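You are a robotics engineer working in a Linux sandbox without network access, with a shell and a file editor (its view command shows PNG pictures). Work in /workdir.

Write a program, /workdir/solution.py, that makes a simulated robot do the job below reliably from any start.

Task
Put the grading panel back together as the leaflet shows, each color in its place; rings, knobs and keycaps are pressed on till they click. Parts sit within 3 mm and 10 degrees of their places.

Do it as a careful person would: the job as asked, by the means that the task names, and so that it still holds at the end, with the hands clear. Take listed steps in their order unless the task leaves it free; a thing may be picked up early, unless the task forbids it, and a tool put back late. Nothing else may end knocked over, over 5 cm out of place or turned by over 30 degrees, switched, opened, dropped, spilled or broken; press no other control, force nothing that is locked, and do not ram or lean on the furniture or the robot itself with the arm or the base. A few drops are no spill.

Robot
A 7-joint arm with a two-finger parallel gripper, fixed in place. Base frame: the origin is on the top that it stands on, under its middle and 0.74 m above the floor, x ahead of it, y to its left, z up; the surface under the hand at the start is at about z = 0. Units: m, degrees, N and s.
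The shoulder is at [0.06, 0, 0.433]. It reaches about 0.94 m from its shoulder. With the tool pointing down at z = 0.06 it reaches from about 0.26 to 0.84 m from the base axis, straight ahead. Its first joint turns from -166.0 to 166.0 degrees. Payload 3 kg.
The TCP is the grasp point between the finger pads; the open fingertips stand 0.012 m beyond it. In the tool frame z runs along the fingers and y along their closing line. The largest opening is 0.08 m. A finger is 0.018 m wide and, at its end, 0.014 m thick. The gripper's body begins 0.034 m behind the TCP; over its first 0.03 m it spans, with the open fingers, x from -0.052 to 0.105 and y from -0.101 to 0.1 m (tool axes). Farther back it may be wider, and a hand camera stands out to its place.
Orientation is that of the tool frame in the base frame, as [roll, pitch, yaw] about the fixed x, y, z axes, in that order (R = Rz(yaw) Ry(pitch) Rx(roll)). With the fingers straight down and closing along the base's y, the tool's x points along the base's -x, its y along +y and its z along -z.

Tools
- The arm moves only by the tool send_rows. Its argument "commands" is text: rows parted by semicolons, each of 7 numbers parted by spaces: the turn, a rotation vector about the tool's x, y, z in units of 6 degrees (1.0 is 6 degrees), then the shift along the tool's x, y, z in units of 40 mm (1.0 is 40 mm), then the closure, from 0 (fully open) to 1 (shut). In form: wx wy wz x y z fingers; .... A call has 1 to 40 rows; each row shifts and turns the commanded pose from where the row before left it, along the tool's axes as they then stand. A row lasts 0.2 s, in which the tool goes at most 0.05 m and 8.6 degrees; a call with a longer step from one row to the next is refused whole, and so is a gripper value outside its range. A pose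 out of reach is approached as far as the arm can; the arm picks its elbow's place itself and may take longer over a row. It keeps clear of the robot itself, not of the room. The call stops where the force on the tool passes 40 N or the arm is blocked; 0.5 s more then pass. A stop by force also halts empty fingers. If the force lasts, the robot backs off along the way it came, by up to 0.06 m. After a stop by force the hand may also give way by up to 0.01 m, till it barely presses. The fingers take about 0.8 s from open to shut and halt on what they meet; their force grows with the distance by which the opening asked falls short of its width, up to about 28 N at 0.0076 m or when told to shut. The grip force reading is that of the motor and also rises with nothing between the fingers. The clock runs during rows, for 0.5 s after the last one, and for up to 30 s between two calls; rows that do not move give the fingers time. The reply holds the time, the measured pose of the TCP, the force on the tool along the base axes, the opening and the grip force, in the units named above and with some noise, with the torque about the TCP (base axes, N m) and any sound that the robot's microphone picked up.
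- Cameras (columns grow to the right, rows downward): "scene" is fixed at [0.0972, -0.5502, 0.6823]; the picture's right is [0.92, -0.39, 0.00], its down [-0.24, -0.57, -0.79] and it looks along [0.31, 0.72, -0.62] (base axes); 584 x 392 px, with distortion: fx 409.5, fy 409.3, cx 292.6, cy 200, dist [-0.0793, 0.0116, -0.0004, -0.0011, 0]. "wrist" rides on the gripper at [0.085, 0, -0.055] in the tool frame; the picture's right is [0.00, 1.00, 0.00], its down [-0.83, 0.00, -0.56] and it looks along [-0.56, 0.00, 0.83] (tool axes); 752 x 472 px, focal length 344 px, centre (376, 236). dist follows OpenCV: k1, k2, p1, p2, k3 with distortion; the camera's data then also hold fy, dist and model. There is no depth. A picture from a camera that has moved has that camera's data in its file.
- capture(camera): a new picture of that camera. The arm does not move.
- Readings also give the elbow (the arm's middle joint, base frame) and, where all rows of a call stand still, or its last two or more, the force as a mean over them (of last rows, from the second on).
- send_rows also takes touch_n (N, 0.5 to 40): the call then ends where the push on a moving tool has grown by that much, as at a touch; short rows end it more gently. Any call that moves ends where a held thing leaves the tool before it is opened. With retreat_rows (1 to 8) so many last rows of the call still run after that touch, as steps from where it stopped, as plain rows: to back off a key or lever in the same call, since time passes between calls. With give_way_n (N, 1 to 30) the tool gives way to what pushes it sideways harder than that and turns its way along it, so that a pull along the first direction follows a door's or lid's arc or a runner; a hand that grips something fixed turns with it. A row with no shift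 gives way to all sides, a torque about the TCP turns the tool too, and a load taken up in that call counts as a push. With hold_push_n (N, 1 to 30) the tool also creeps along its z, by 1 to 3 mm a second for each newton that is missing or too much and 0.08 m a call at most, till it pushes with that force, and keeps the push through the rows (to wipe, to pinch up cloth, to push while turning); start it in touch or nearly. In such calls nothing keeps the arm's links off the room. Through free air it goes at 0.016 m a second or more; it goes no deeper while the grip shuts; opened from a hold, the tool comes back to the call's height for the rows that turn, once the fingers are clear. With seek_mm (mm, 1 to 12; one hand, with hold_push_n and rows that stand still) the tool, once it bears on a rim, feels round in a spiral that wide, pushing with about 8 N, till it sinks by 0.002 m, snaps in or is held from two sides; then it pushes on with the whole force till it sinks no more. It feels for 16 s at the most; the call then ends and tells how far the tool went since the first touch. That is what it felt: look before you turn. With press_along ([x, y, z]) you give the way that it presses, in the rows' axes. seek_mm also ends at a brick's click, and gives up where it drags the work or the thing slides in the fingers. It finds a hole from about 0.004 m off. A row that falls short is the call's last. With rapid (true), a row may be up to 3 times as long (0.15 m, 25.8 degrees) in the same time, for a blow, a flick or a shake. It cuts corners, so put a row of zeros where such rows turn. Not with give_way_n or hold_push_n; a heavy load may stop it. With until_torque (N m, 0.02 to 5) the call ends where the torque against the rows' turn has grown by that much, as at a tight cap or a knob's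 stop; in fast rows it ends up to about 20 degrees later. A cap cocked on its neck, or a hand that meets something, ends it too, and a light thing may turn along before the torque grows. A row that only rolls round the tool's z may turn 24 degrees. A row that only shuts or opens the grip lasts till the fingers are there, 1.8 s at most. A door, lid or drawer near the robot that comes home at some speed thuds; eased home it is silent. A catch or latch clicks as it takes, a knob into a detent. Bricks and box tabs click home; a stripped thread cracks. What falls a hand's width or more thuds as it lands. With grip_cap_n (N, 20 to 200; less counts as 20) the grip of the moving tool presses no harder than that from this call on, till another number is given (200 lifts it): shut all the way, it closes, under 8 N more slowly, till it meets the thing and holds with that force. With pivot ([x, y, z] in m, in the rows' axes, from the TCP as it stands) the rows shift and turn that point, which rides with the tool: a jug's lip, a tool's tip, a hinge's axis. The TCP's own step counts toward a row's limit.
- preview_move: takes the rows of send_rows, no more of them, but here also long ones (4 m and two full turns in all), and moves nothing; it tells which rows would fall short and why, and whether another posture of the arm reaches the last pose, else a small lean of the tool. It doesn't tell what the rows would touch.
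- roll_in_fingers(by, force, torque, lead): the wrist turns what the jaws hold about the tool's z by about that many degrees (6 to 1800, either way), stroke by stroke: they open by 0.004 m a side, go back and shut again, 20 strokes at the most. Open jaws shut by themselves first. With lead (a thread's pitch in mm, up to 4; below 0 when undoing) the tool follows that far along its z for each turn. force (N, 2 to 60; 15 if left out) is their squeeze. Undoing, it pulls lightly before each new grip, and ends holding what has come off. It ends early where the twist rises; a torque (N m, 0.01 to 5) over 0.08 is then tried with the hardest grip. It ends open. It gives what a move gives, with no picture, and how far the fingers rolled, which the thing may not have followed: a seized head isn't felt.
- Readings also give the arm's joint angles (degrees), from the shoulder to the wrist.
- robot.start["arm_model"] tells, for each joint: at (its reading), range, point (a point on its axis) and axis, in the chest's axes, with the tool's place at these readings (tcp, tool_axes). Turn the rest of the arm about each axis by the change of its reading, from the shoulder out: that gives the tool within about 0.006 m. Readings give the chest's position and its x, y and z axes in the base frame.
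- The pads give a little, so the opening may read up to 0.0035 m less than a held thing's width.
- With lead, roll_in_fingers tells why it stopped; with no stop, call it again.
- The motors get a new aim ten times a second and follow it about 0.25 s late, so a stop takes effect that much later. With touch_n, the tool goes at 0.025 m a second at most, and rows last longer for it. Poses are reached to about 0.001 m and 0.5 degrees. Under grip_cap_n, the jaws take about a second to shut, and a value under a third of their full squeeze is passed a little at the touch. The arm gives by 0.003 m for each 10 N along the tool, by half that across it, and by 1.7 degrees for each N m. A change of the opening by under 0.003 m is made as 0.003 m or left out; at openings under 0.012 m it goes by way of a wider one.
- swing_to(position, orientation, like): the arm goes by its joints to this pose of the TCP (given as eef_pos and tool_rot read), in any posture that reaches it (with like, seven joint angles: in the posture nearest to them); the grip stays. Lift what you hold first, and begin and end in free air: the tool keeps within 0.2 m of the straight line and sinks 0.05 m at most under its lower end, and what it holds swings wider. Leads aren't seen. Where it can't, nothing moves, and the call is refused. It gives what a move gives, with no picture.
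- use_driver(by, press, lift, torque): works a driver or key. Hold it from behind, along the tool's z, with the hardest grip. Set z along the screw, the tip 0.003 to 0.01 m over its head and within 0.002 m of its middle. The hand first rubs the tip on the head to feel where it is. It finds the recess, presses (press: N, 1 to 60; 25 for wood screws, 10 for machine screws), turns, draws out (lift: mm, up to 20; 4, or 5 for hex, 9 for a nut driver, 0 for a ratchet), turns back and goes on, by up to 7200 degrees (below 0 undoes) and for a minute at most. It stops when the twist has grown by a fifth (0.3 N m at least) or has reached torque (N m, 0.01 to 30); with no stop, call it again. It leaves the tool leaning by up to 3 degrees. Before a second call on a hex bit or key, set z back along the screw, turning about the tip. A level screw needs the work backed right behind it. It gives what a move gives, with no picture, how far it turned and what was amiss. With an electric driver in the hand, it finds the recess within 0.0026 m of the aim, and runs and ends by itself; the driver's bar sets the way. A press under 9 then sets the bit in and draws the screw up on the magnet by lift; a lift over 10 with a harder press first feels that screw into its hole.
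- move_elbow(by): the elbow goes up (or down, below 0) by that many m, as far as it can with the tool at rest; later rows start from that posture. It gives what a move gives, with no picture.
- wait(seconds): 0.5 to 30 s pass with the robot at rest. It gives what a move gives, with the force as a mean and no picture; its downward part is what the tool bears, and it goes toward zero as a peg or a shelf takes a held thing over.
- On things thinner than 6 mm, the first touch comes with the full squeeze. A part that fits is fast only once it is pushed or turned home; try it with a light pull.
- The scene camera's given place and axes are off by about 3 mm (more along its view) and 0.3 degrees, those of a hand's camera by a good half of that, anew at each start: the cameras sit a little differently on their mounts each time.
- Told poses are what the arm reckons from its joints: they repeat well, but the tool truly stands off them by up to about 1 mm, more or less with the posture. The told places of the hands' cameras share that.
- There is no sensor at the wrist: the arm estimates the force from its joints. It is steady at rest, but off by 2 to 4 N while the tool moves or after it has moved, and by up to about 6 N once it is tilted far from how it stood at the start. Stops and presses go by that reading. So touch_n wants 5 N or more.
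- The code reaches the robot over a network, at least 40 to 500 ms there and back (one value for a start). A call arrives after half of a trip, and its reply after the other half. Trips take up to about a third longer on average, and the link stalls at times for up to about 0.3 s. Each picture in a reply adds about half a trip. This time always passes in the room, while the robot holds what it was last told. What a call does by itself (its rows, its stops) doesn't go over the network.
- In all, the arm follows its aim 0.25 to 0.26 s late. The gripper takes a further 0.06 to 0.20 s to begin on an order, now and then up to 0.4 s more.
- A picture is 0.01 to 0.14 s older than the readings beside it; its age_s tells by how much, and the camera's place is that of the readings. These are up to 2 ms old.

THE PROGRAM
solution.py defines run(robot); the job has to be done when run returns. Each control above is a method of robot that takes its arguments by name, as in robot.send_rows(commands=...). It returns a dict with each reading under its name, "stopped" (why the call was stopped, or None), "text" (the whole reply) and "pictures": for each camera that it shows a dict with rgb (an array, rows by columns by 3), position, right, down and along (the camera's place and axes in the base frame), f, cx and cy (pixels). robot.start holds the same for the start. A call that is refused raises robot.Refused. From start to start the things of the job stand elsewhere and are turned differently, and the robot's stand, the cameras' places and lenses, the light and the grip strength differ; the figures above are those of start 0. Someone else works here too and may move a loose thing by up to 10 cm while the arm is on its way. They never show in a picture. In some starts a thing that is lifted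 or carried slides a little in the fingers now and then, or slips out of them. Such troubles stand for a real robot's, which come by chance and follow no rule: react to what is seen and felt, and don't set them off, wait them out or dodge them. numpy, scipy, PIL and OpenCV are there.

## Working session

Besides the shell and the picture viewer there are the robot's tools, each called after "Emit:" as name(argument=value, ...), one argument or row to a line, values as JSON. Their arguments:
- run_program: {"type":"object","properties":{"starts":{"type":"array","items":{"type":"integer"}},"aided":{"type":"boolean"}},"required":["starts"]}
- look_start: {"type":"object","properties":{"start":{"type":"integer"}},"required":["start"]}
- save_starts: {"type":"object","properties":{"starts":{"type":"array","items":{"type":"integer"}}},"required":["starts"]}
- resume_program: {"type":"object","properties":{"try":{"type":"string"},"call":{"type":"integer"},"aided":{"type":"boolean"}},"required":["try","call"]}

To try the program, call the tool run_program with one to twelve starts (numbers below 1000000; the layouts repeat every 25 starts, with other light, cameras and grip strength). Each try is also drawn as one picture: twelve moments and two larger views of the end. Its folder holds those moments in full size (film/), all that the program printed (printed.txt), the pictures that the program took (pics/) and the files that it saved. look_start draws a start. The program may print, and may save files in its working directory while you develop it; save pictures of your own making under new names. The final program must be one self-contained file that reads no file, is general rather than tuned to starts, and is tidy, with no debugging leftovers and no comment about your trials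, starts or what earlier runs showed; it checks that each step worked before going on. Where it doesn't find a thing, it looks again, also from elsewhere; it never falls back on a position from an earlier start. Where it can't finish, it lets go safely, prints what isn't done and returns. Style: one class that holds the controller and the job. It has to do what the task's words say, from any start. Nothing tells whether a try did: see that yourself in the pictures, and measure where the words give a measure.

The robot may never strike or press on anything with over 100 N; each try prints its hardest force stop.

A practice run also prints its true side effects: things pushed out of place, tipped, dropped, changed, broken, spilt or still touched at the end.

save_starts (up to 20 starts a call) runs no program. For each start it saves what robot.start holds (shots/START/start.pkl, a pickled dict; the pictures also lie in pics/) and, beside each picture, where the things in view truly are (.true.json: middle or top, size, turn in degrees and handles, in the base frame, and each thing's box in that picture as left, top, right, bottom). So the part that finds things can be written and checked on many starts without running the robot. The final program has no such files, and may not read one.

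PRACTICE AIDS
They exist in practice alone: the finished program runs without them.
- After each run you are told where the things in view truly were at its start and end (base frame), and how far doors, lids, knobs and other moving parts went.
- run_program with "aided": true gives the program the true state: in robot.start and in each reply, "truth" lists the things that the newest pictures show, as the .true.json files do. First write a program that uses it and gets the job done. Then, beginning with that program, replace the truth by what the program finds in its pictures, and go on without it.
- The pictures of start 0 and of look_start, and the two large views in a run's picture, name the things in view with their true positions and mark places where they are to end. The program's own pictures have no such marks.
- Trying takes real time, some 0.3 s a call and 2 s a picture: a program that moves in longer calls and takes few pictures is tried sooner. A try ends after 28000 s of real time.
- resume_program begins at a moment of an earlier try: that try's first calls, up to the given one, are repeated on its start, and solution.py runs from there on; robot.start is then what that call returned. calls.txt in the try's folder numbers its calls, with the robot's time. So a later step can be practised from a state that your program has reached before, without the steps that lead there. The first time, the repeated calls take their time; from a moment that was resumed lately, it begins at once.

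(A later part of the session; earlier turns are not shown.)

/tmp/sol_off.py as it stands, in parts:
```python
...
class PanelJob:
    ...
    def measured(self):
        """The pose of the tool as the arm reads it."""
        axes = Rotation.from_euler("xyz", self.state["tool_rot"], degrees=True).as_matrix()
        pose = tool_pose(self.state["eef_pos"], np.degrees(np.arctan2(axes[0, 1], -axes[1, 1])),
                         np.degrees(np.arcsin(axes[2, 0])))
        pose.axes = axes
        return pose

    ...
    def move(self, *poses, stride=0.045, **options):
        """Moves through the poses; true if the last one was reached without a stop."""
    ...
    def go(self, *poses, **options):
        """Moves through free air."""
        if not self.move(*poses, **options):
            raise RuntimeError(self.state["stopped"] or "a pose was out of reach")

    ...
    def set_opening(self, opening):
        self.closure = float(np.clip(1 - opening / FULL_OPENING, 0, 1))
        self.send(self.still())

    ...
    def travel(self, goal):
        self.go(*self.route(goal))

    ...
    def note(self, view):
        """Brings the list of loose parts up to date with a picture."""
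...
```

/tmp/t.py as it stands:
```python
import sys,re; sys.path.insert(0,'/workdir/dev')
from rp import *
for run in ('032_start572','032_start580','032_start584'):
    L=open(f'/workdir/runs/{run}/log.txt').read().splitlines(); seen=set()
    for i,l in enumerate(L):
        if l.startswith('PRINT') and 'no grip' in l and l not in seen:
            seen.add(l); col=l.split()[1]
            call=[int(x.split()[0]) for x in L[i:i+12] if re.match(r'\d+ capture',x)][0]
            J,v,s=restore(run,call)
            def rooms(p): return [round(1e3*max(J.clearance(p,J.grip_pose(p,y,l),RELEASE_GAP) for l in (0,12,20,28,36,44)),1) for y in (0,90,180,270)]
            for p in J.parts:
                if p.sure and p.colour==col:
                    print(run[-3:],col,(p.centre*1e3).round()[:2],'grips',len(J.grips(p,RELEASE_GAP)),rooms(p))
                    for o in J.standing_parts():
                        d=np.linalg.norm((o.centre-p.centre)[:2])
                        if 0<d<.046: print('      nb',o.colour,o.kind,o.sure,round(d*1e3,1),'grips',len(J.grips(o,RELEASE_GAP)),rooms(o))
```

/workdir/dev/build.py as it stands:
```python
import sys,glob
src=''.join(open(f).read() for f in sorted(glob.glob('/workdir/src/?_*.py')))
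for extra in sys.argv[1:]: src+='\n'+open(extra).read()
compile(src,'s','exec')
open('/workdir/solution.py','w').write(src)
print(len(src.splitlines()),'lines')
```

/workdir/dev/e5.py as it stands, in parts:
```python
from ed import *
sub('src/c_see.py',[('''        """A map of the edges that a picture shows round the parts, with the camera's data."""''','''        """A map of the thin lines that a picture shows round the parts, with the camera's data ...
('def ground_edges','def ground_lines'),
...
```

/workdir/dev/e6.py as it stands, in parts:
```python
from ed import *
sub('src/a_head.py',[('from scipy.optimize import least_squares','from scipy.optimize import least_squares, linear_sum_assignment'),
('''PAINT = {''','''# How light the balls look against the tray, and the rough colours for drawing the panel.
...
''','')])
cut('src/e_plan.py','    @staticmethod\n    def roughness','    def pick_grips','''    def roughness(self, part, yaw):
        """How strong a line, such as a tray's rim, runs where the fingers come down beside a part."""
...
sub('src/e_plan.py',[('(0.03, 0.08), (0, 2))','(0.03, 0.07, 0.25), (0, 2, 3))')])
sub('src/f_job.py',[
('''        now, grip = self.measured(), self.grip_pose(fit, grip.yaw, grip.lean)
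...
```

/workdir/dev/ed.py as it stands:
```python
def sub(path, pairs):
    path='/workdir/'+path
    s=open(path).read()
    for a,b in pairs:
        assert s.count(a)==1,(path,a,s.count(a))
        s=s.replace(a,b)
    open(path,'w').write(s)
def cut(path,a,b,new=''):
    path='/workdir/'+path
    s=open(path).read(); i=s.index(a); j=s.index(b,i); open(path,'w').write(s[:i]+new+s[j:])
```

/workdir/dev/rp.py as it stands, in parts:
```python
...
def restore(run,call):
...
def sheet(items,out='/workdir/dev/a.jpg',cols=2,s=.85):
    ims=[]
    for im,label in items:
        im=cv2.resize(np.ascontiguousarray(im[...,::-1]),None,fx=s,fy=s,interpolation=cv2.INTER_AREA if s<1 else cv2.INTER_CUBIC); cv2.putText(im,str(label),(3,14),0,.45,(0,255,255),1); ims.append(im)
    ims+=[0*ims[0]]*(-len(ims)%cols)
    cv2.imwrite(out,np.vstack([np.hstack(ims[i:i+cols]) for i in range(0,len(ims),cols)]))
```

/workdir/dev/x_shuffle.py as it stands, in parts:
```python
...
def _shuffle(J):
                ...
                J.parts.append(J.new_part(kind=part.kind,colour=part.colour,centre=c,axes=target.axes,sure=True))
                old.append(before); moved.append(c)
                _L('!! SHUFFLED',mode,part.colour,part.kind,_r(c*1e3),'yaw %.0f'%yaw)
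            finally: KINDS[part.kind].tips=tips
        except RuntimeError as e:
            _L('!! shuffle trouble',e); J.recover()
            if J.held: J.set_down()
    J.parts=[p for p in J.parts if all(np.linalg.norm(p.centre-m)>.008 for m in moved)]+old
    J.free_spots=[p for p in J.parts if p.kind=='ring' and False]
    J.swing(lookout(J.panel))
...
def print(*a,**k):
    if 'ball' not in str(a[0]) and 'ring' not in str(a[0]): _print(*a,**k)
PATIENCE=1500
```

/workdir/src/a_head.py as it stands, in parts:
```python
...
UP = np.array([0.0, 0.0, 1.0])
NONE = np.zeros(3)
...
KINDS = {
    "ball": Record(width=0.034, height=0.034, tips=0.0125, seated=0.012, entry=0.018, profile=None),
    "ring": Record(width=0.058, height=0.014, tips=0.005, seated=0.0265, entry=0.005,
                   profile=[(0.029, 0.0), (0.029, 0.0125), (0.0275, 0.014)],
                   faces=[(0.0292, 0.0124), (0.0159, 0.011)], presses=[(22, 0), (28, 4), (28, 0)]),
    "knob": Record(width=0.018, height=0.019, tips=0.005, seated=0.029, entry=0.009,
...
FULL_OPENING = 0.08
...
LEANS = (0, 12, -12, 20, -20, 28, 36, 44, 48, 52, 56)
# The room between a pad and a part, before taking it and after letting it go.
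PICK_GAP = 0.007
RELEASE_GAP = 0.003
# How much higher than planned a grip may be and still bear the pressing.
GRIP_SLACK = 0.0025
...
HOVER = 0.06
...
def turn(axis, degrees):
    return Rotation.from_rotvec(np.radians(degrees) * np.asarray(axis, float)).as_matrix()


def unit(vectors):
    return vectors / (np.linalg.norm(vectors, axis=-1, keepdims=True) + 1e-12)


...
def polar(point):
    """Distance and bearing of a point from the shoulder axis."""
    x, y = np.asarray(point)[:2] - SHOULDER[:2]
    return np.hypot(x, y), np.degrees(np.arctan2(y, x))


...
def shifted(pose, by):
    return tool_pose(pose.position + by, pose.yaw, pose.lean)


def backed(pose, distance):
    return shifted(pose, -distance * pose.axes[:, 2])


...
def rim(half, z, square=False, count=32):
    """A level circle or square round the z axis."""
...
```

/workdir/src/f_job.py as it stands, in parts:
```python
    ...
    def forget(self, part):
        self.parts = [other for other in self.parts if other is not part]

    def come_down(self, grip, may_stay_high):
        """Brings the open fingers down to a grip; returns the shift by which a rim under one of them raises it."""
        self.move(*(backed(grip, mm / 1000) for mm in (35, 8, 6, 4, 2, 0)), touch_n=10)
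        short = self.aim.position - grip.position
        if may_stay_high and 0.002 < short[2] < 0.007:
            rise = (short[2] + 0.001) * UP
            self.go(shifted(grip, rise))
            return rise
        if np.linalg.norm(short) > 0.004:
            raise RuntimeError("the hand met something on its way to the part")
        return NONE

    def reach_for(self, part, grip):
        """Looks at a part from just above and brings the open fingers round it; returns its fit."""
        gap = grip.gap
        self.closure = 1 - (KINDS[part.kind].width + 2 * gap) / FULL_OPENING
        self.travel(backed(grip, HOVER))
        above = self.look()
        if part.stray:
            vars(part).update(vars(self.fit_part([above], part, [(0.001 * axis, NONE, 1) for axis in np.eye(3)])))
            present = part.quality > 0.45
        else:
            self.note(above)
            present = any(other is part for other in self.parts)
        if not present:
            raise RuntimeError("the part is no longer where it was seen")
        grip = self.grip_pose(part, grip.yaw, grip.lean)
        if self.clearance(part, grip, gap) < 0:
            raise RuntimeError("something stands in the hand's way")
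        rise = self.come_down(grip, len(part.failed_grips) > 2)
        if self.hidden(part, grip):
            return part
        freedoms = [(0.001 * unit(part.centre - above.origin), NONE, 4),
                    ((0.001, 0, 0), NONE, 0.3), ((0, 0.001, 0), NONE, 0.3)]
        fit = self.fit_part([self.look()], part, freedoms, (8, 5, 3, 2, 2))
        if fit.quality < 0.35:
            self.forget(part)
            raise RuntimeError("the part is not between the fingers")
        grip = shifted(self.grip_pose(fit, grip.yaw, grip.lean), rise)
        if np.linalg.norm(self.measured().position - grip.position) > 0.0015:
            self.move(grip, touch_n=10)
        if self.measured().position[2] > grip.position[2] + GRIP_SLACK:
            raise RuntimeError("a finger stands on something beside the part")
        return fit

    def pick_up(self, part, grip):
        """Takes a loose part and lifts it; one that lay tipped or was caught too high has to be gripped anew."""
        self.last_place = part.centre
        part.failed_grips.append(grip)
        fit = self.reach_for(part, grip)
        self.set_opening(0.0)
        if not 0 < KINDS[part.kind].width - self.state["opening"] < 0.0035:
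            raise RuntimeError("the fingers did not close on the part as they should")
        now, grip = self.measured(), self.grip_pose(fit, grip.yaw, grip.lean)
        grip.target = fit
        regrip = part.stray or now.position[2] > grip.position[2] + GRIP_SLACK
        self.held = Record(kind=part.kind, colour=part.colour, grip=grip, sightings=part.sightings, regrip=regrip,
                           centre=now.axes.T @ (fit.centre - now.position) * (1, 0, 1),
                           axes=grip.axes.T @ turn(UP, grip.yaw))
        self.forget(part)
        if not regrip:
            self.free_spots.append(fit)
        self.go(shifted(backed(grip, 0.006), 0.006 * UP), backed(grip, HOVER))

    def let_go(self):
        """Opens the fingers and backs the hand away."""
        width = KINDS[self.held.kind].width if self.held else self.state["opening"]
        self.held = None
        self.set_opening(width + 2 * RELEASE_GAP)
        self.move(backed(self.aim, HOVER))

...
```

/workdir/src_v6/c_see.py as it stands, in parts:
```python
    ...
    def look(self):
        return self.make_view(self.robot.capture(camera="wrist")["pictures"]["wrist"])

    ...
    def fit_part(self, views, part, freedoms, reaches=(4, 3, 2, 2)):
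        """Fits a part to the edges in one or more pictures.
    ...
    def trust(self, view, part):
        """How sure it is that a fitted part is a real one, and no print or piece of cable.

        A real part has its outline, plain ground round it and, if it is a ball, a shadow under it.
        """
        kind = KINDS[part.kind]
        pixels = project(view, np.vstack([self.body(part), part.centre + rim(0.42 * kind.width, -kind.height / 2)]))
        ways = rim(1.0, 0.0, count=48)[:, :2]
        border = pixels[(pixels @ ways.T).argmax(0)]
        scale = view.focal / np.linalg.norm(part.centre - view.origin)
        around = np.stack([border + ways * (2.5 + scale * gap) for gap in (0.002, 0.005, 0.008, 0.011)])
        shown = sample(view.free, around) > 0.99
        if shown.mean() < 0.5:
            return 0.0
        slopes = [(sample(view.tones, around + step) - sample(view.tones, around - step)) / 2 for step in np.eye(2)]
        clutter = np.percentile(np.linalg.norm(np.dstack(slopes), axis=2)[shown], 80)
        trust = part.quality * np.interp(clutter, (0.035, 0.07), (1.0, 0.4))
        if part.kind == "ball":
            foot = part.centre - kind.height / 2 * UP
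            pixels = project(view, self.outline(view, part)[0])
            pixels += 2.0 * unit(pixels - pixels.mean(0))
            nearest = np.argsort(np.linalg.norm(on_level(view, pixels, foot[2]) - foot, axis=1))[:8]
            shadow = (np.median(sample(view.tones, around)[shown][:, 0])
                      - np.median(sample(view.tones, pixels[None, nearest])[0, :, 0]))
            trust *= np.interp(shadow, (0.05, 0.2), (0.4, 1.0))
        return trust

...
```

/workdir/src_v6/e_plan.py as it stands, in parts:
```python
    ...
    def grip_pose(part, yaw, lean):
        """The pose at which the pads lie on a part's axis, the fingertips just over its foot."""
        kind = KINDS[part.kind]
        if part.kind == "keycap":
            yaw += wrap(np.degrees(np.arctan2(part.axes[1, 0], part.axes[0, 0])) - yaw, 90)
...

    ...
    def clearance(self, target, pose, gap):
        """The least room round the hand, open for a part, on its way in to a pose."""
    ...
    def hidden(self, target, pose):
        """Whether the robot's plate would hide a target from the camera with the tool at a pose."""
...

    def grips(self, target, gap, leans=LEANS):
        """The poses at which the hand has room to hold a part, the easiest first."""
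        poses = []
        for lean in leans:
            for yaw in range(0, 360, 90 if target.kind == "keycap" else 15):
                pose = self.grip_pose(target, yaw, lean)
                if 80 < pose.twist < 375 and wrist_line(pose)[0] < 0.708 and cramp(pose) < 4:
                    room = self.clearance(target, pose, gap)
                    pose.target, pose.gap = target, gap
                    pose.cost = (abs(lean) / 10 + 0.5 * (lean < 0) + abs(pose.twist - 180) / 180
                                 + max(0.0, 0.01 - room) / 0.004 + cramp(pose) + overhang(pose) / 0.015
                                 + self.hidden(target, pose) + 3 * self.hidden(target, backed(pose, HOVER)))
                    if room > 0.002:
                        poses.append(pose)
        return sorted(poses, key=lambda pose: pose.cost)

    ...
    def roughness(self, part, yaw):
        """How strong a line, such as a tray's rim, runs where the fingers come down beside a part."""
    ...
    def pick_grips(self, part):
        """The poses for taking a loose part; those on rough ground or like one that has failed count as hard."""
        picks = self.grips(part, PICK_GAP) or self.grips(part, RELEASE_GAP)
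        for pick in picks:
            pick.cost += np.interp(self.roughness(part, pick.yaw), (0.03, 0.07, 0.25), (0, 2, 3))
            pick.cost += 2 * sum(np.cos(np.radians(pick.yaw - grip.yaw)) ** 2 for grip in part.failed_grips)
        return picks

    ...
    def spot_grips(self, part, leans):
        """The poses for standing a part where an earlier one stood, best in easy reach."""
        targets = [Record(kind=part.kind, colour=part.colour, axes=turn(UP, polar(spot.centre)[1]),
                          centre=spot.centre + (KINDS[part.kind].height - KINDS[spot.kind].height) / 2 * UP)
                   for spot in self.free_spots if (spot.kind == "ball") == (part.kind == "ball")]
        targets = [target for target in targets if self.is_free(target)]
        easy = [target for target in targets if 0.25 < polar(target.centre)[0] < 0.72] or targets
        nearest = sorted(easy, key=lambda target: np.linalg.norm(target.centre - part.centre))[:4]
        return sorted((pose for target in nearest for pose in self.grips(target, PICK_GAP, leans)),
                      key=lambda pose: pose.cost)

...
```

```bash
cd /workdir/dev && python3 - <<'EOF'
from ed import *
cut('src/f_job.py','    def come_down(self','    def pick_up(self','''    def reach_for(self, part, grip):
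        """Looks at a part from just above and brings the open fingers round it; returns its fit."""
        gap = grip.gap
        self.closure = 1 - (KINDS[part.kind].width + 2 * gap) / FULL_OPENING
        self.travel(backed(grip, HOVER))
        above = self.look()
        if part.stray:
            vars(part).update(vars(self.fit_part([above], part, [(0.001 * axis, NONE, 1) for axis in np.eye(3)])))
            present = part.quality > 0.45
        else:
            self.note(above)
            present = any(other is part for other in self.parts)
        if not present:
            raise RuntimeError("the part is no longer where it was seen")
        grip = self.grip_pose(part, grip.yaw, grip.lean)
        if self.clearance(part, grip, gap) < 0:
            raise RuntimeError("something stands in the hand's way")
        self.move(*(backed(grip, mm / 1000) for mm in (35, 8, 6, 4, 2, 0)), touch_n=10)
        if np.linalg.norm(self.aim.position - grip.position) > 0.008:
            raise RuntimeError("the hand met something on its way to the part")
        if self.hidden(part, grip):
            return part
        freedoms = [(0.001 * unit(part.centre - above.origin), NONE, 4),
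                    ((0.001, 0, 0), NONE, 0.3), ((0, 0.001, 0), NONE, 0.3)]
        fit = self.fit_part([self.look()], part, freedoms, (8, 5, 3, 2, 2))
        if fit.quality < 0.35:
            self.forget(part)
            raise RuntimeError("the part is not between the fingers")
        return fit

    def close_on(self, part, grip):
        """Shuts the fingers on a part; where one stands on a tray's rim, they take it just over that."""
        if np.linalg.norm(self.measured().position - grip.position) > 0.0015:
            self.move(grip, touch_n=10)
        rise = self.measured().position[2] - grip.position[2]
        if rise > GRIP_SLACK:
            if rise > 0.007 or not self.spot_grips(part, [grip.lean]):
                raise RuntimeError("a finger stands on something beside the part")
            self.move(shifted(grip, (rise + 0.001) * UP), touch_n=10)
        self.set_opening(0.0)
        if not 0 < KINDS[part.kind].width - self.state["opening"] < 0.0035:
            raise RuntimeError("the fingers did not close on the part as they should")
        return rise <= GRIP_SLACK

''')
cut('src/f_job.py','    def pick_up(self','    def let_go(self','''    def pick_up(self, part, grip):
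        """Takes a loose part and lifts it; one that lay tipped or was caught high has to be gripped anew."""
        self.last_place = part.centre
        part.failed_grips.append(grip)
        fit = self.reach_for(part, grip)
        grip = self.grip_pose(fit, grip.yaw, grip.lean)
        grip.target = fit
        regrip = not self.close_on(fit, grip) or part.stray
        now = self.measured()
        self.held = Record(kind=part.kind, colour=part.colour, grip=grip, sightings=part.sightings, regrip=regrip,
                           centre=now.axes.T @ (fit.centre - now.position) * (1, 0, 1),
                           axes=grip.axes.T @ turn(UP, grip.yaw))
        self.forget(part)
        if not regrip:
            fit.by_rim = max(self.roughness(part, yaw) for yaw in range(0, 180, 45)) > 0.06
            self.free_spots.append(fit)
        self.go(shifted(backed(grip, 0.006), 0.006 * UP), backed(grip, HOVER))

''')
sub('src/f_job.py',[('''        """Shuts the fingers on a part; where one stands on a tray's rim, they take it just over that."""''',
'''        """Shuts the fingers on a part; false if one stood on a tray's rim, so that they took it higher up."""''')])
sub('src/e_plan.py',[
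('def grips(self, target, gap, leans=LEANS):','def grips(self, target, gap, leans=LEANS, least_room=0.002):'),
('if room > 0.002:','if room > least_room:'),
('''        picks = self.grips(part, PICK_GAP) or self.grips(part, RELEASE_GAP)
''','''        picks = (self.grips(part, PICK_GAP) or self.grips(part, RELEASE_GAP)
                 or self.grips(part, TIGHT_GAP, least_room=0.0))
'''),
('''best in easy reach."""
        targets = [Record(kind=part.kind, colour=part.colour, axes=turn(UP, polar(spot.centre)[1]),
''','''best in easy reach and off the rims."""
        targets = [Record(kind=part.kind, colour=part.colour, axes=turn(UP, polar(spot.centre)[1]), by_rim=spot.by_rim,
'''),
('''        nearest = sorted(easy, key''','''        plain = [target for target in easy if not target.by_rim] or easy
        nearest = sorted(plain, key'''),
])
sub('src/a_head.py',[('''# The room between a pad and a part, before taking it and after letting it go.
PICK_GAP = 0.007
RELEASE_GAP = 0.003
''','''# The room between a pad and a part: before taking it, after letting it go, and between close neighbours.
PICK_GAP = 0.007
RELEASE_GAP = 0.003
TIGHT_GAP = 0.0016
''')])
sub('src/c_see.py',[
('''        A real part has its outline, plain ground round it and, if it is a ball, a shadow under it.
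''','''        A real part has its outline, plain ground round it and, if it is a ball, a shadow under it.
        Near where a part stands or stood, lines on the ground count less, as they may be its tray's rim.
'''),
('''        trust = part.quality * np.interp(clutter, (0.035, 0.07), (1.0, 0.4))
''','''        in_tray = any(np.linalg.norm(other.centre - part.centre) < 0.09
                      for other in self.free_spots + [other for other in self.parts if other.sure])
        trust = part.quality * np.interp(clutter, (0.035, 0.07), (1.0, 0.62 if in_tray else 0.4))
'''),
])
EOF
cd .. && sed -i "s/    J.free_spots=\[p for p in J.parts if p.kind=='ring' and False\]/    J.free_spots=[p for p in J.free_spots if all(np.linalg.norm(p.centre-m)>.03 for m in moved)][:2]/" dev/x_shuffle.py && python3 - <<'EOF'
import re
s=open('/workdir/dev/x_shuffle.py').read()
s=s.replace("+old\n","+old[2:]\n").replace("[p for p in J.free_spots if all(np.linalg.norm(p.centre-m)>.03 for m in moved)][:2]","J.free_spots[:2]").replace("PATIENCE=1500","PATIENCE=1300")
open('/workdir/dev/x_shuffle.py','w').write(s)
EOF
cat > dev/sh.sh <<'EOF'
#!/bin/bash
for d in /workdir/runs/$1_*; do echo "#### ${d##*start}"; grep -E "SHUFFLED|trouble|PRINT|regrip True" $d/log.txt | sed -E 's/PRINT //; s/   held.*hover (\[[^]]*\]).*/HIGH \1/; s/the hand met something on its way to the part/met/; s/the part is no longer where it was seen/gone/; s/!! SHUFFLED/S/; s/ yaw [0-9]+//; s/\.[0-9], 1[13]\.5\]/]/; s/\.[0-9],/,/' | uniq -c | sed -E 's/^ +1 //; s/^ +//' | tr '\n' '|'; echo; done
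EOF
chmod +x dev/sh.sh; python3 dev/build.py dev/x_log.py dev/x_shuffle.py
```

```text
1537 lines
```

Emit:
run_program(
  starts=[572,580,584,589],
  aided=true,
)

```text
start 572: the program ran to its end; ended at 743 s after 458 calls; force stops 0; side effects: none; picture: runs/033_start572/film.png
truly, at the start (base frame, m): grading panel middle [0.279, 0.401, 0.019], turned -88.0 degrees; black trackball middle [0.295, 0.64, 0.022], turned 90.0 degrees; grey trackball middle [0.38, 0.64, 0.022], turned 90.0 degrees; white trackball middle [0.21, 0.64, 0.022], turned 90.0 degrees; trackball ring middle [0.09, 0.678, 0.007], turned 24.0 degrees; trackball ring middle [0.295, 0.74, 0.011], turned 90.0 degrees; trackball ring middle [0.38, 0.74, 0.011], turned 90.0 degrees; red knob middle [0.29, 0.179, 0.014], turned 86.0 degrees; green knob middle [0.282, 0.039, 0.014], turned 86.0 degrees; blue knob middle [0.336, 0.106, 0.014], turned 86.0 degrees; white knob middle [0.186, 0.115, 0.014], turned 86.0 degrees; white knob middle [0.236, 0.112, 0.014], turned 86.0 degrees; white knob middle [0.39, 0.172, 0.014], turned 86.0 degrees; yellow keycap middle [0.182, 0.045, 0.012], turned -103.0 degrees; yellow keycap middle [0.34, 0.176, 0.012], turned -94.0 degrees; teal keycap middle [0.24, 0.182, 0.012], turned -85.0 degrees
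truly, at the end (base frame, m): grading panel middle [0.278, 0.399, 0.019], turned -88.0 degrees; black trackball middle [0.295, 0.64, 0.022], turned 90.0 degrees; grey trackball middle [0.38, 0.64, 0.022], turned 90.0 degrees; white trackball middle [0.21, 0.64, 0.022], turned 90.0 degrees; trackball ring middle [0.09, 0.678, 0.007], turned 24.0 degrees; trackball ring middle [0.295, 0.74, 0.011], turned 90.0 degrees; trackball ring middle [0.38, 0.74, 0.011], turned 90.0 degrees; red knob middle [0.343, 0.516, 0.038], turned 102.0 degrees; green knob middle [0.345, 0.47, 0.038], turned 50.0 degrees; blue knob middle [0.346, 0.424, 0.038], turned 128.0 degrees; white knob middle [0.347, 0.378, 0.038], turned 131.0 degrees; white knob middle [0.348, 0.332, 0.038], turned 86.0 degrees; white knob middle [0.349, 0.286, 0.038], turned 103.0 degrees; yellow keycap middle [0.296, 0.515, 0.037], turned -88.0 degrees; yellow keycap middle [0.297, 0.482, 0.037], turned 2.0 degrees; teal keycap middle [0.298, 0.449, 0.037], turned 2.0 degrees
calls 458 pics 85 real 696 s

start 580: the program ran to its end; ended at 786 s after 418 calls; force stops 0; side effects: none; picture: runs/033_start580/film.png
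truly, at the start (base frame, m): grading panel middle [0.242, 0.397, 0.019], turned -92.0 degrees; black trackball middle [0.285, 0.638, 0.022], turned 89.0 degrees; grey trackball middle [0.37, 0.637, 0.022], turned 89.0 degrees; white trackball middle [0.2, 0.64, 0.022], turned 89.0 degrees; trackball ring middle [0.2, 0.763, 0.011], turned 74.0 degrees; trackball ring middle [0.287, 0.738, 0.011], turned 89.0 degrees; trackball ring middle [0.372, 0.737, 0.011], turned 89.0 degrees; red knob middle [0.295, 0.175, 0.014], turned 90.0 degrees; green knob middle [0.295, 0.035, 0.014], turned 90.0 degrees; blue knob middle [0.345, 0.105, 0.014], turned 90.0 degrees; white knob middle [0.195, 0.105, 0.014], turned 90.0 degrees; white knob middle [0.245, 0.105, 0.014], turned 90.0 degrees; white knob middle [0.395, 0.175, 0.014], turned 90.0 degrees; yellow keycap middle [0.195, 0.035, 0.012], turned -99.0 degrees; yellow keycap middle [0.345, 0.175, 0.012], turned -90.0 degrees; teal keycap middle [0.245, 0.175, 0.012], turned -81.0 degrees
truly, at the end (base frame, m): grading panel middle [0.242, 0.395, 0.019], turned -92.0 degrees; black trackball middle [0.285, 0.638, 0.022], turned 89.0 degrees; grey trackball middle [0.37, 0.637, 0.022], turned 89.0 degrees; white trackball middle [0.2, 0.64, 0.022], turned 89.0 degrees; trackball ring middle [0.2, 0.763, 0.011], turned 74.0 degrees; trackball ring middle [0.287, 0.738, 0.011], turned 89.0 degrees; trackball ring middle [0.372, 0.737, 0.011], turned 89.0 degrees; red knob middle [0.314, 0.508, 0.038], turned 179.0 degrees; green knob middle [0.313, 0.462, 0.038], turned 135.0 degrees; blue knob middle [0.311, 0.416, 0.038], turned 164.0 degrees; white knob middle [0.308, 0.324, 0.038], turned 135.0 degrees;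 white knob middle [0.309, 0.37, 0.038], turned 72.0 degrees; white knob middle [0.306, 0.278, 0.038], turned 105.0 degrees; yellow keycap middle [0.267, 0.51, 0.037], turned -92.0 degrees; yellow keycap middle [0.266, 0.477, 0.037], turned -1.0 degrees; teal keycap middle [0.265, 0.444, 0.037], turned -2.0 degrees
calls 418 pics 75 real 679 s

start 584: the program ran to its end; ended at 730 s after 502 calls; force stops 0; side effects: none; picture: runs/033_start584/film.png
truly, at the start (base frame, m): grading panel middle [0.22, 0.344, 0.019], turned 153.0 degrees; black trackball middle [0.295, 0.59, 0.022], turned 90.0 degrees; grey trackball middle [0.38, 0.59, 0.022], turned 90.0 degrees; white trackball middle [0.21, 0.59, 0.022], turned 90.0 degrees; trackball ring middle [0.295, 0.69, 0.011], turned 90.0 degrees; trackball ring middle [0.38, 0.69, 0.011], turned 90.0 degrees; red knob middle [0.287, 0.116, 0.014], turned 89.0 degrees; green knob middle [0.284, -0.024, 0.014], turned 89.0 degrees; blue knob middle [0.336, 0.045, 0.014], turned 89.0 degrees; white knob middle [0.186, 0.048, 0.014], turned 89.0 degrees; white knob middle [0.236, 0.047, 0.014], turned 89.0 degrees; white knob middle [0.387, 0.114, 0.014], turned 89.0 degrees; yellow keycap middle [0.184, -0.022, 0.012], turned -100.0 degrees; yellow keycap middle [0.337, 0.115, 0.012], turned -91.0 degrees; teal keycap middle [0.237, 0.117, 0.012], turned -82.0 degrees; teal keycap middle [0.386, 0.044, 0.012], turned -100.0 degrees
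truly, at the end (base frame, m): grading panel middle [0.22, 0.344, 0.019], turned 153.0 degrees; black trackball middle [0.295, 0.59, 0.022], turned 90.0 degrees; grey trackball middle [0.38, 0.59, 0.022], turned 90.0 degrees; white trackball middle [0.21, 0.59, 0.022], turned 90.0 degrees; trackball ring middle [0.06, 0.632, 0.007], turned 162.0 degrees; trackball ring middle [0.295, 0.69, 0.011], turned 90.0 degrees; trackball ring middle [0.38, 0.69, 0.011], turned 90.0 degrees; red knob middle [0.292, 0.231, 0.038], turned 74.0 degrees; green knob middle [0.25, 0.252, 0.038], turned 84.0 degrees; blue knob middle [0.209, 0.273, 0.038], turned 164.0 degrees; white knob middle [0.086, 0.335, 0.038], turned -61.0 degrees; white knob middle [0.127, 0.314, 0.038], turned 179.0 degrees; white knob middle [0.168, 0.293, 0.038], turned 134.0 degrees; yellow keycap middle [0.313, 0.273, 0.037], turned 154.0 degrees; yellow keycap middle [0.284, 0.288, 0.037], turned -116.0 degrees; teal keycap middle [0.254, 0.303, 0.037], turned 63.0 degrees
calls 502 pics 97 real 696 s

start 589: the program ran to its end; ended at 842 s after 439 calls; force stops 0; side effects: none; picture: runs/033_start589/film.png
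truly, at the start (base frame, m): grading panel middle [0.294, 0.406, 0.019], turned 159.0 degrees; black trackball middle [0.295, 0.64, 0.022], turned 90.0 degrees; grey trackball middle [0.38, 0.64, 0.022], turned 90.0 degrees; white trackball middle [0.21, 0.64, 0.022], turned 90.0 degrees; trackball ring middle [0.097, 0.694, 0.007], turned -20.0 degrees; trackball ring middle [0.295, 0.74, 0.011], turned 90.0 degrees; trackball ring middle [0.38, 0.74, 0.011], turned 90.0 degrees; red knob middle [0.292, 0.194, 0.014], turned 88.0 degrees; green knob middle [0.286, 0.054, 0.014], turned 88.0 degrees; blue knob middle [0.339, 0.122, 0.014], turned 88.0 degrees; white knob middle [0.189, 0.128, 0.014], turned 88.0 degrees; white knob middle [0.239, 0.126, 0.014], turned 88.0 degrees; white knob middle [0.392, 0.19, 0.014], turned 88.0 degrees; yellow keycap middle [0.186, 0.058, 0.012], turned -101.0 degrees; yellow keycap middle [0.342, 0.192, 0.012], turned -92.0 degrees; teal keycap middle [0.242, 0.196, 0.012], turned -83.0 degrees
truly, at the end (base frame, m): grading panel middle [0.293, 0.403, 0.019], turned 159.0 degrees; black trackball middle [0.295, 0.64, 0.022], turned 90.0 degrees; grey trackball middle [0.38, 0.64, 0.022], turned 90.0 degrees; white trackball middle [0.21, 0.64, 0.022], turned 90.0 degrees; trackball ring middle [0.097, 0.694, 0.007], turned -20.0 degrees; trackball ring middle [0.295, 0.74, 0.011], turned 90.0 degrees; trackball ring middle [0.38, 0.74, 0.011], turned 90.0 degrees; red knob middle [0.376, 0.298, 0.038], turned 71.0 degrees; green knob middle [0.333, 0.315, 0.038], turned 102.0 degrees; blue knob middle [0.29, 0.331, 0.038], turned 147.0 degrees; white knob middle [0.247, 0.348, 0.038], turned -154.0 degrees; white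 knob middle [0.161, 0.381, 0.038], turned 147.0 degrees; white knob middle [0.204, 0.365, 0.038], turned 133.0 degrees; yellow keycap middle [0.393, 0.342, 0.037], turned 159.0 degrees; yellow keycap middle [0.362, 0.354, 0.037], turned -111.0 degrees; teal keycap middle [0.331, 0.366, 0.037], turned 70.0 degrees
calls 439 pics 82 real 742 s
```

```bash
cd /workdir && dev/sh.sh 033
```

```text
#### 572
S corner white knob [406, 198]|S corner orange keycap [392, 6]|S corner teal keycap [169, 215]|S rim green knob [169, 152]|S near purple keycap [223, 177]|S near yellow keycap [259, 36]|HIGH [404, 197]|HIGH [172, 219]|HIGH [393, 4]|calls 458 pics 85 real 696 s|
#### 580
S corner white knob [173, 202]|S corner orange keycap [411, 203]|S corner purple keycap [412, 8]|S rim blue knob [312, 9]|S near teal keycap [311, 134]|S near teal keycap [240, 65]|blue knob: gone|HIGH [416, 5]|HIGH [414, 198]|calls 418 pics 75 real 679 s|
#### 584
!! shuffle trouble the part is not between the fingers|S corner orange keycap [406, 138]|S corner teal keycap [403, -46]|S rim blue knob [282, -54]|S near yellow keycap [257, 88]|S near purple keycap [373, -48]|blue knob: gone|HIGH [282, -54]|HIGH [404, -45]|6 teal keycap: no grip on the part is in reach|HIGH [407, 138]|HIGH [372, -49]|calls 502 pics 97 real 696 s|
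#### 589
S corner red knob [171, 226]|S corner purple keycap [411, 213]|S corner purple keycap [403, 28]|S rim blue knob [403, 85]|S near orange keycap [373, 41]|S near teal keycap [343, 58]|blue knob: gone|HIGH [168, 224]|HIGH [408, 211]|HIGH [399, 26]|calls 439 pics 82 real 742 s|
```

```bash
cd /workdir && python3 dev/build.py >/dev/null; sed -i "s/for run in ('032_start572','032_start580','032_start584')/for run in ('033_start584',)/; s/RELEASE_GAP/TIGHT_GAP/g; s/d<.046/d<.07/" /tmp/t.py; python3 /tmp/t.py | sed 's/np.float64//g';  grep -E "FILL|-- pick|PRINT|set_down" runs/033_start584/log.txt | sed -n '/FILL keycap/,$p' | cut -c1-48 | uniq -c | sed -E 's/^ +1 //' | head -24
```

```text
584 teal [238. 117.] grips 0 [(-2.7), (-8.3), (-1.4), (-13.3)]
      nb yellow keycap True 34.8 grips 9 [(11.0), (-3.5), (11.0), (-2.3)]
      nb purple keycap True 50.1 grips 3 [(-11.3), (-14.0), (10.5), (-14.0)]
=== FILL keycap teal (-0.01648, 0.0201) [225.4, 
-- pick keycap teal [405.1, -45.0, 11.5] pose [4
-- set_down
-- pick keycap teal [387.3, 45.2, 11.0] pose [38
=== FILL keycap teal (-0.049440000000000005, 0.0
      6 PRINT teal keycap: no grip on the part is in rea
=== FILL keycap yellow (-0.0824, 0.0201) [284.5,
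-- pick keycap yellow [258.3, 88.9, 11.5] pose [
=== FILL keycap yellow (-0.11536000000000002, 0.
-- pick keycap yellow [185.8, -21.2, 11.5] pose 
-- set_down
-- pick keycap yellow [288.1, 116.9, 11.4] pose 
=== FILL keycap teal (-0.049440000000000005, 0.0
-- pick keycap teal [238.0, 118.0, 11.5] pose [2
=== FILL keycap orange (0.01648, 0.0201) [196.4,
-- pick keycap orange [407.8, 138.8, 11.5] pose 
-- set_down
-- pick keycap orange [388.4, 115.3, 10.7] pose 
=== FILL keycap orange (0.049440000000000005, 0.
-- pick keycap orange [236.0, -22.3, 11.5] pose 
=== FILL keycap purple (0.0824, 0.0201) [137.5, 
-- pick keycap purple [372.5, -49.3, 11.5] pose 
-- set_down
-- pick keycap purple [387.3, 45.2, 11.0] pose [
```

```bash
cd /workdir && python3 dev/build.py dev/x_log.py dev/x_shuffle.py
```

```text
1537 lines
```

Emit:
run_program(
  starts=[576,585,593,599],
  aided=true,
)

```text
start 576: the program ran to its end; ended at 835 s after 450 calls; force stops 0; side effects: none; picture: runs/034_start576/film.png
truly, at the start (base frame, m): grading panel middle [0.284, 0.163, 0.019], turned -90.0 degrees; black trackball middle [0.295, 0.39, 0.022], turned 90.0 degrees; grey trackball middle [0.38, 0.39, 0.022], turned 90.0 degrees; white trackball middle [0.21, 0.39, 0.022], turned 90.0 degrees; trackball ring middle [0.002, 0.416, 0.007], turned -95.0 degrees; trackball ring middle [0.295, 0.49, 0.011], turned 90.0 degrees; trackball ring middle [0.38, 0.49, 0.011], turned 90.0 degrees; red knob middle [0.285, -0.08, 0.014], turned 91.0 degrees; green knob middle [0.288, -0.22, 0.014], turned 91.0 degrees; blue knob middle [0.337, -0.149, 0.014], turned 91.0 degrees; white knob middle [0.187, -0.152, 0.014], turned 91.0 degrees; white knob middle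 [0.237, -0.151, 0.014], turned 91.0 degrees; white knob middle [0.385, -0.078, 0.014], turned 91.0 degrees; yellow keycap middle [0.188, -0.222, 0.012], turned -98.0 degrees; yellow keycap middle [0.335, -0.079, 0.012], turned -89.0 degrees; teal keycap middle [0.235, -0.081, 0.012], turned -80.0 degrees
truly, at the end (base frame, m): grading panel middle [0.283, 0.161, 0.019], turned -90.0 degrees; black trackball middle [0.295, 0.39, 0.022], turned 90.0 degrees; grey trackball middle [0.38, 0.39, 0.022], turned 90.0 degrees; white trackball middle [0.21, 0.39, 0.022], turned 90.0 degrees; trackball ring middle [0.002, 0.416, 0.007], turned -95.0 degrees; trackball ring middle [0.295, 0.49, 0.011], turned 90.0 degrees; trackball ring middle [0.38, 0.49, 0.011], turned 90.0 degrees; red knob middle [0.351, 0.276, 0.038], turned 151.0 degrees; green knob middle [0.351, 0.23, 0.038], turned 165.0 degrees; blue knob middle [0.351, 0.184, 0.038], turned 150.0 degrees; white knob middle [0.351, 0.138, 0.038], turned -119.0 degrees; white knob middle [0.351, 0.092, 0.038], turned -179.0 degrees; white knob middle [0.351, 0.046, 0.038], turned 134.0 degrees; yellow keycap middle [0.304, 0.277, 0.037], turned 90.0 degrees; yellow keycap middle [0.304, 0.244, 0.037], turned 0.0 degrees; teal keycap middle [0.304, 0.211, 0.037], turned 0.0 degrees
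calls 450 pics 80 real 701 s

start 585: the program ran to its end; ended at 725 s after 425 calls; force stops 0; side effects: none; picture: runs/034_start585/film.png
truly, at the start (base frame, m): grading panel middle [0.401, -0.276, 0.019], turned 179.0 degrees; black trackball middle [0.639, -0.294, 0.022], turned -2.0 degrees; grey trackball middle [0.636, -0.378, 0.022], turned -2.0 degrees; white trackball middle [0.642, -0.209, 0.022], turned -2.0 degrees; trackball ring middle [0.665, -0.048, 0.007], turned -6.0 degrees; trackball ring middle [0.739, -0.297, 0.011], turned -2.0 degrees; trackball ring middle [0.736, -0.382, 0.011], turned -2.0 degrees; red knob middle [0.175, -0.295, 0.014], turned 0.0 degrees; green knob middle [0.035, -0.295, 0.014], turned 0.0 degrees; blue knob middle [0.105, -0.345, 0.014], turned 0.0 degrees; white knob middle [0.105, -0.245, 0.014], turned 0.0 degrees; white knob middle [0.175, -0.395, 0.014], turned 0.0 degrees; yellow keycap middle [0.175, -0.345, 0.012], turned 180.0 degrees; teal keycap middle [0.175, -0.245, 0.012], turned -171.0 degrees; teal keycap middle [0.105, -0.395, 0.012], turned 171.0 degrees; orange keycap middle [0.035, -0.245, 0.012], turned 180.0 degrees
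truly, at the end (base frame, m): grading panel middle [0.4, -0.274, 0.019], turned 179.0 degrees; black trackball middle [0.639, -0.294, 0.022], turned -2.0 degrees; grey trackball middle [0.636, -0.378, 0.022], turned -2.0 degrees; white trackball middle [0.642, -0.209, 0.022], turned -2.0 degrees; trackball ring middle [0.665, -0.048, 0.007], turned -6.0 degrees; trackball ring middle [0.739, -0.297, 0.011], turned -2.0 degrees; trackball ring middle [0.736, -0.382, 0.011], turned -2.0 degrees; red knob middle [0.514, -0.344, 0.038], turned 44.0 degrees; green knob middle [0.468, -0.343, 0.038], turned -61.0 degrees; blue knob middle [0.422, -0.342, 0.038], turned 44.0 degrees; white knob middle [0.33, -0.341, 0.038], turned 1.0 degrees; white knob middle [0.376, -0.342, 0.038], turned 30.0 degrees; white knob middle [0.284, -0.34, 0.038], turned -15.0 degrees; yellow keycap middle [0.515, -0.297, 0.037], turned -91.0 degrees; yellow keycap middle [0.482, -0.296, 0.037], turned -90.0 degrees; teal keycap middle [0.449, -0.296, 0.037], turned -91.0 degrees
calls 425 pics 77 real 634 s

start 593: the program ran to its end; ended at 750 s after 460 calls; force stops 0; side effects: none; picture: runs/034_start593/film.png
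truly, at the start (base frame, m): grading panel middle [0.363, -0.003, 0.019], turned -128.0 degrees; black trackball middle [0.555, 0.138, 0.022], turned 45.0 degrees; grey trackball middle [0.615, 0.078, 0.022], turned 45.0 degrees; white trackball middle [0.495, 0.198, 0.022], turned 45.0 degrees; trackball ring middle [0.419, 0.357, 0.007], turned 122.0 degrees; trackball ring middle [0.626, 0.208, 0.011], turned 45.0 degrees; trackball ring middle [0.686, 0.148, 0.011], turned 45.0 degrees; red knob middle [0.227, -0.185, 0.014], turned 44.0 degrees; green knob middle [0.126, -0.282, 0.014], turned 44.0 degrees; blue knob middle [0.211, -0.27, 0.014], turned 44.0 degrees; white knob middle [0.107, -0.161, 0.014], turned 44.0 degrees; white knob middle [0.142, -0.197, 0.014], turned 44.0 degrees; white knob middle [0.296, -0.258, 0.014], turned 44.0 degrees; yellow keycap middle [0.057, -0.21, 0.012], turned -145.0 degrees; yellow keycap middle [0.261, -0.221, 0.012], turned -136.0 degrees; teal keycap middle [0.192, -0.149, 0.012], turned -127.0 degrees
truly, at the end (base frame, m): grading panel middle [0.362, -0.003, 0.019], turned -128.0 degrees; black trackball middle [0.555, 0.138, 0.022], turned 45.0 degrees; grey trackball middle [0.615, 0.078, 0.022], turned 45.0 degrees; white trackball middle [0.495, 0.198, 0.022], turned 45.0 degrees; trackball ring middle [0.419, 0.357, 0.007], turned 122.0 degrees; trackball ring middle [0.626, 0.208, 0.011], turned 45.0 degrees; trackball ring middle [0.686, 0.148, 0.011], turned 45.0 degrees; red knob middle [0.487, 0.045, 0.038], turned 103.0 degrees; green knob middle [0.458, 0.009, 0.038], turned 148.0 degrees; blue knob middle [0.43, -0.027, 0.038], turned 117.0 degrees; white knob middle [0.401, -0.063, 0.038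], turned 133.0 degrees; white knob middle [0.373, -0.099, 0.038], turned 73.0 degrees; white knob middle [0.344, -0.135, 0.038], turned -2.0 degrees; yellow keycap middle [0.45, 0.075, 0.037], turned 52.0 degrees; yellow keycap middle [0.43, 0.049, 0.037], turned -38.0 degrees; teal keycap middle [0.409, 0.023, 0.037], turned 142.0 degrees
calls 460 pics 86 real 680 s

start 599: the program ran to its end; ended at 679 s after 471 calls; force stops 0; side effects: none; picture: runs/034_start599/film.png
truly, at the start (base frame, m): grading panel middle [0.44, -0.228, 0.019], turned -84.0 degrees; black trackball middle [0.662, -0.302, 0.022], turned 1.0 degrees; grey trackball middle [0.663, -0.387, 0.022], turned 1.0 degrees; white trackball middle [0.661, -0.217, 0.022], turned 1.0 degrees; trackball ring middle [0.762, -0.023, 0.007], turned 59.0 degrees; trackball ring middle [0.762, -0.301, 0.011], turned 1.0 degrees; trackball ring middle [0.763, -0.386, 0.011], turned 1.0 degrees; yellow keycap middle [0.111, -0.195, 0.012], turned 174.0 degrees; yellow keycap middle [0.259, -0.337, 0.012], turned -177.0 degrees; teal keycap middle [0.253, -0.237, 0.012], turned -168.0 degrees; teal keycap middle [0.192, -0.39, 0.012], turned 174.0 degrees; orange keycap middle [0.114, -0.245, 0.012], turned -177.0 degrees; orange keycap middle [0.119, -0.345, 0.012], turned -168.0 degrees; purple keycap middle [0.25, -0.187, 0.012], turned 174.0 degrees; purple keycap middle [0.186, -0.291, 0.012], turned -177.0 degrees
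truly, at the end (base frame, m): grading panel middle [0.44, -0.227, 0.019], turned -83.0 degrees; black trackball middle [0.662, -0.302, 0.022], turned 1.0 degrees; grey trackball middle [0.663, -0.387, 0.022], turned 1.0 degrees; white trackball middle [0.661, -0.217, 0.022], turned 1.0 degrees; trackball ring middle [0.762, -0.023, 0.007], turned 59.0 degrees; trackball ring middle [0.762, -0.301, 0.011], turned 1.0 degrees; trackball ring middle [0.763, -0.386, 0.011], turned 1.0 degrees; red knob middle [0.494, -0.105, 0.038], turned 48.0 degrees; green knob middle [0.499, -0.151, 0.038], turned 33.0 degrees; blue knob middle [0.505, -0.196, 0.038], turned 33.0 degrees; white knob middle [0.51, -0.242, 0.038], turned -34.0 degrees; white knob middle [0.515, -0.288, 0.038], turned 18.0 degrees; white knob middle [0.52, -0.334, 0.038], turned 33.0 degrees; yellow keycap middle [0.451, -0.143, 0.037], turned 6.0 degrees; yellow keycap middle [0.447, -0.11, 0.037], turned -174.0 degrees; teal keycap middle [0.459, -0.208, 0.037], turned -173.0 degrees
calls 471 pics 100 real 632 s
```

```bash
cd /workdir && dev/sh.sh 034
```

```text
#### 576
S corner white knob [403, -44]|S corner orange keycap [406, -242]|S corner yellow keycap [170, -249]|S rim green knob [262, -249]|S near teal keycap [217, -234]|S near purple keycap [190, -187]|HIGH [402, -44]|HIGH [168, -250]|HIGH [406, -243]|calls 450 pics 80 real 701 s|
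#### 585
S corner white knob [204, -177]|S corner yellow keycap [11, -405]|S corner orange keycap [204, -411]|S rim green knob [199, -366]|S near purple keycap [20, -230]|S near teal keycap [70, -377]|HIGH [202, -179]|HIGH [8, -406]|HIGH [204, -411]|calls 425 pics 77 real 634 s|
#### 593
S corner green knob [332, -252]|S corner orange keycap [26, -219]|S corner purple keycap [190, -384]|S rim blue knob [70, -271]|S near orange keycap [272, -285]|S near teal keycap [266, -252]|blue knob: gone|HIGH [332, -253]|HIGH [191, -384]|HIGH [27, -215]|calls 460 pics 86 real 680 s|
#### 599
!! shuffle trouble the part is not between the fingers|S corner orange keycap [277, -169]|S corner purple keycap [93, -415]|S rim white knob [203, -174]|S near yellow keycap [140, -203]|S near purple keycap [122, -235]|white knob: gone|24 yellow keycap: no grip on the part is in reach|HIGH [279, -167]|HIGH [94, -415]|calls 471 pics 100 real 632 s|
```

```bash
cd /workdir && python3 dev/build.py >/dev/null; cat > /tmp/t.py <<'EOF'
import sys,re; sys.path.insert(0,'/workdir/dev')
from rp import *
items=[]
for run in ('033_start584','034_start599'):
    L=open(f'/workdir/runs/{run}/log.txt').read().splitlines()
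    i=[k for k,l in enumerate(L) if 'not between' in l][0]
    print([l[:60] for l in L[:i] if l.startswith('-- pick')][-1])
    for call in [int(x.split()[0]) for x in L[:i] if re.match(r'\d+ capture',x)][-2:]:
        J,v,s=restore(run,call); items.append((v.rgb,f'{run[-3:]}:{call}'))
sheet(items,s=.5,cols=4)
EOF
python3 /tmp/t.py
```

```text
-- pick knob green [286.4, -23.0, 13.5] pose [287.0, -23.0, 
-- pick knob white [181.5, -190.2, 13.5] pose [181.5, -190.8
```

View /workdir/dev/a.jpg

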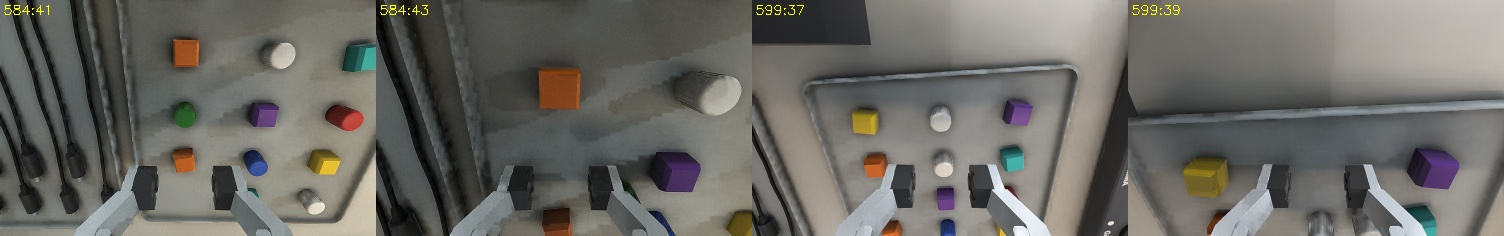

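```bash
cd /workdir && python3 dev/build.py && cp -r src src_v7 && cp solution.py dev/solution_v7.py && awk 'length>120{print FILENAME": "FNR}' solution.py; python3 -m pyflakes solution.py 2>&1 | head; diff dev/solution_v6.py solution.py | grep -c '^[<>]'
```

```text
1396 lines
python3.13: No module named pyflakes
59
```

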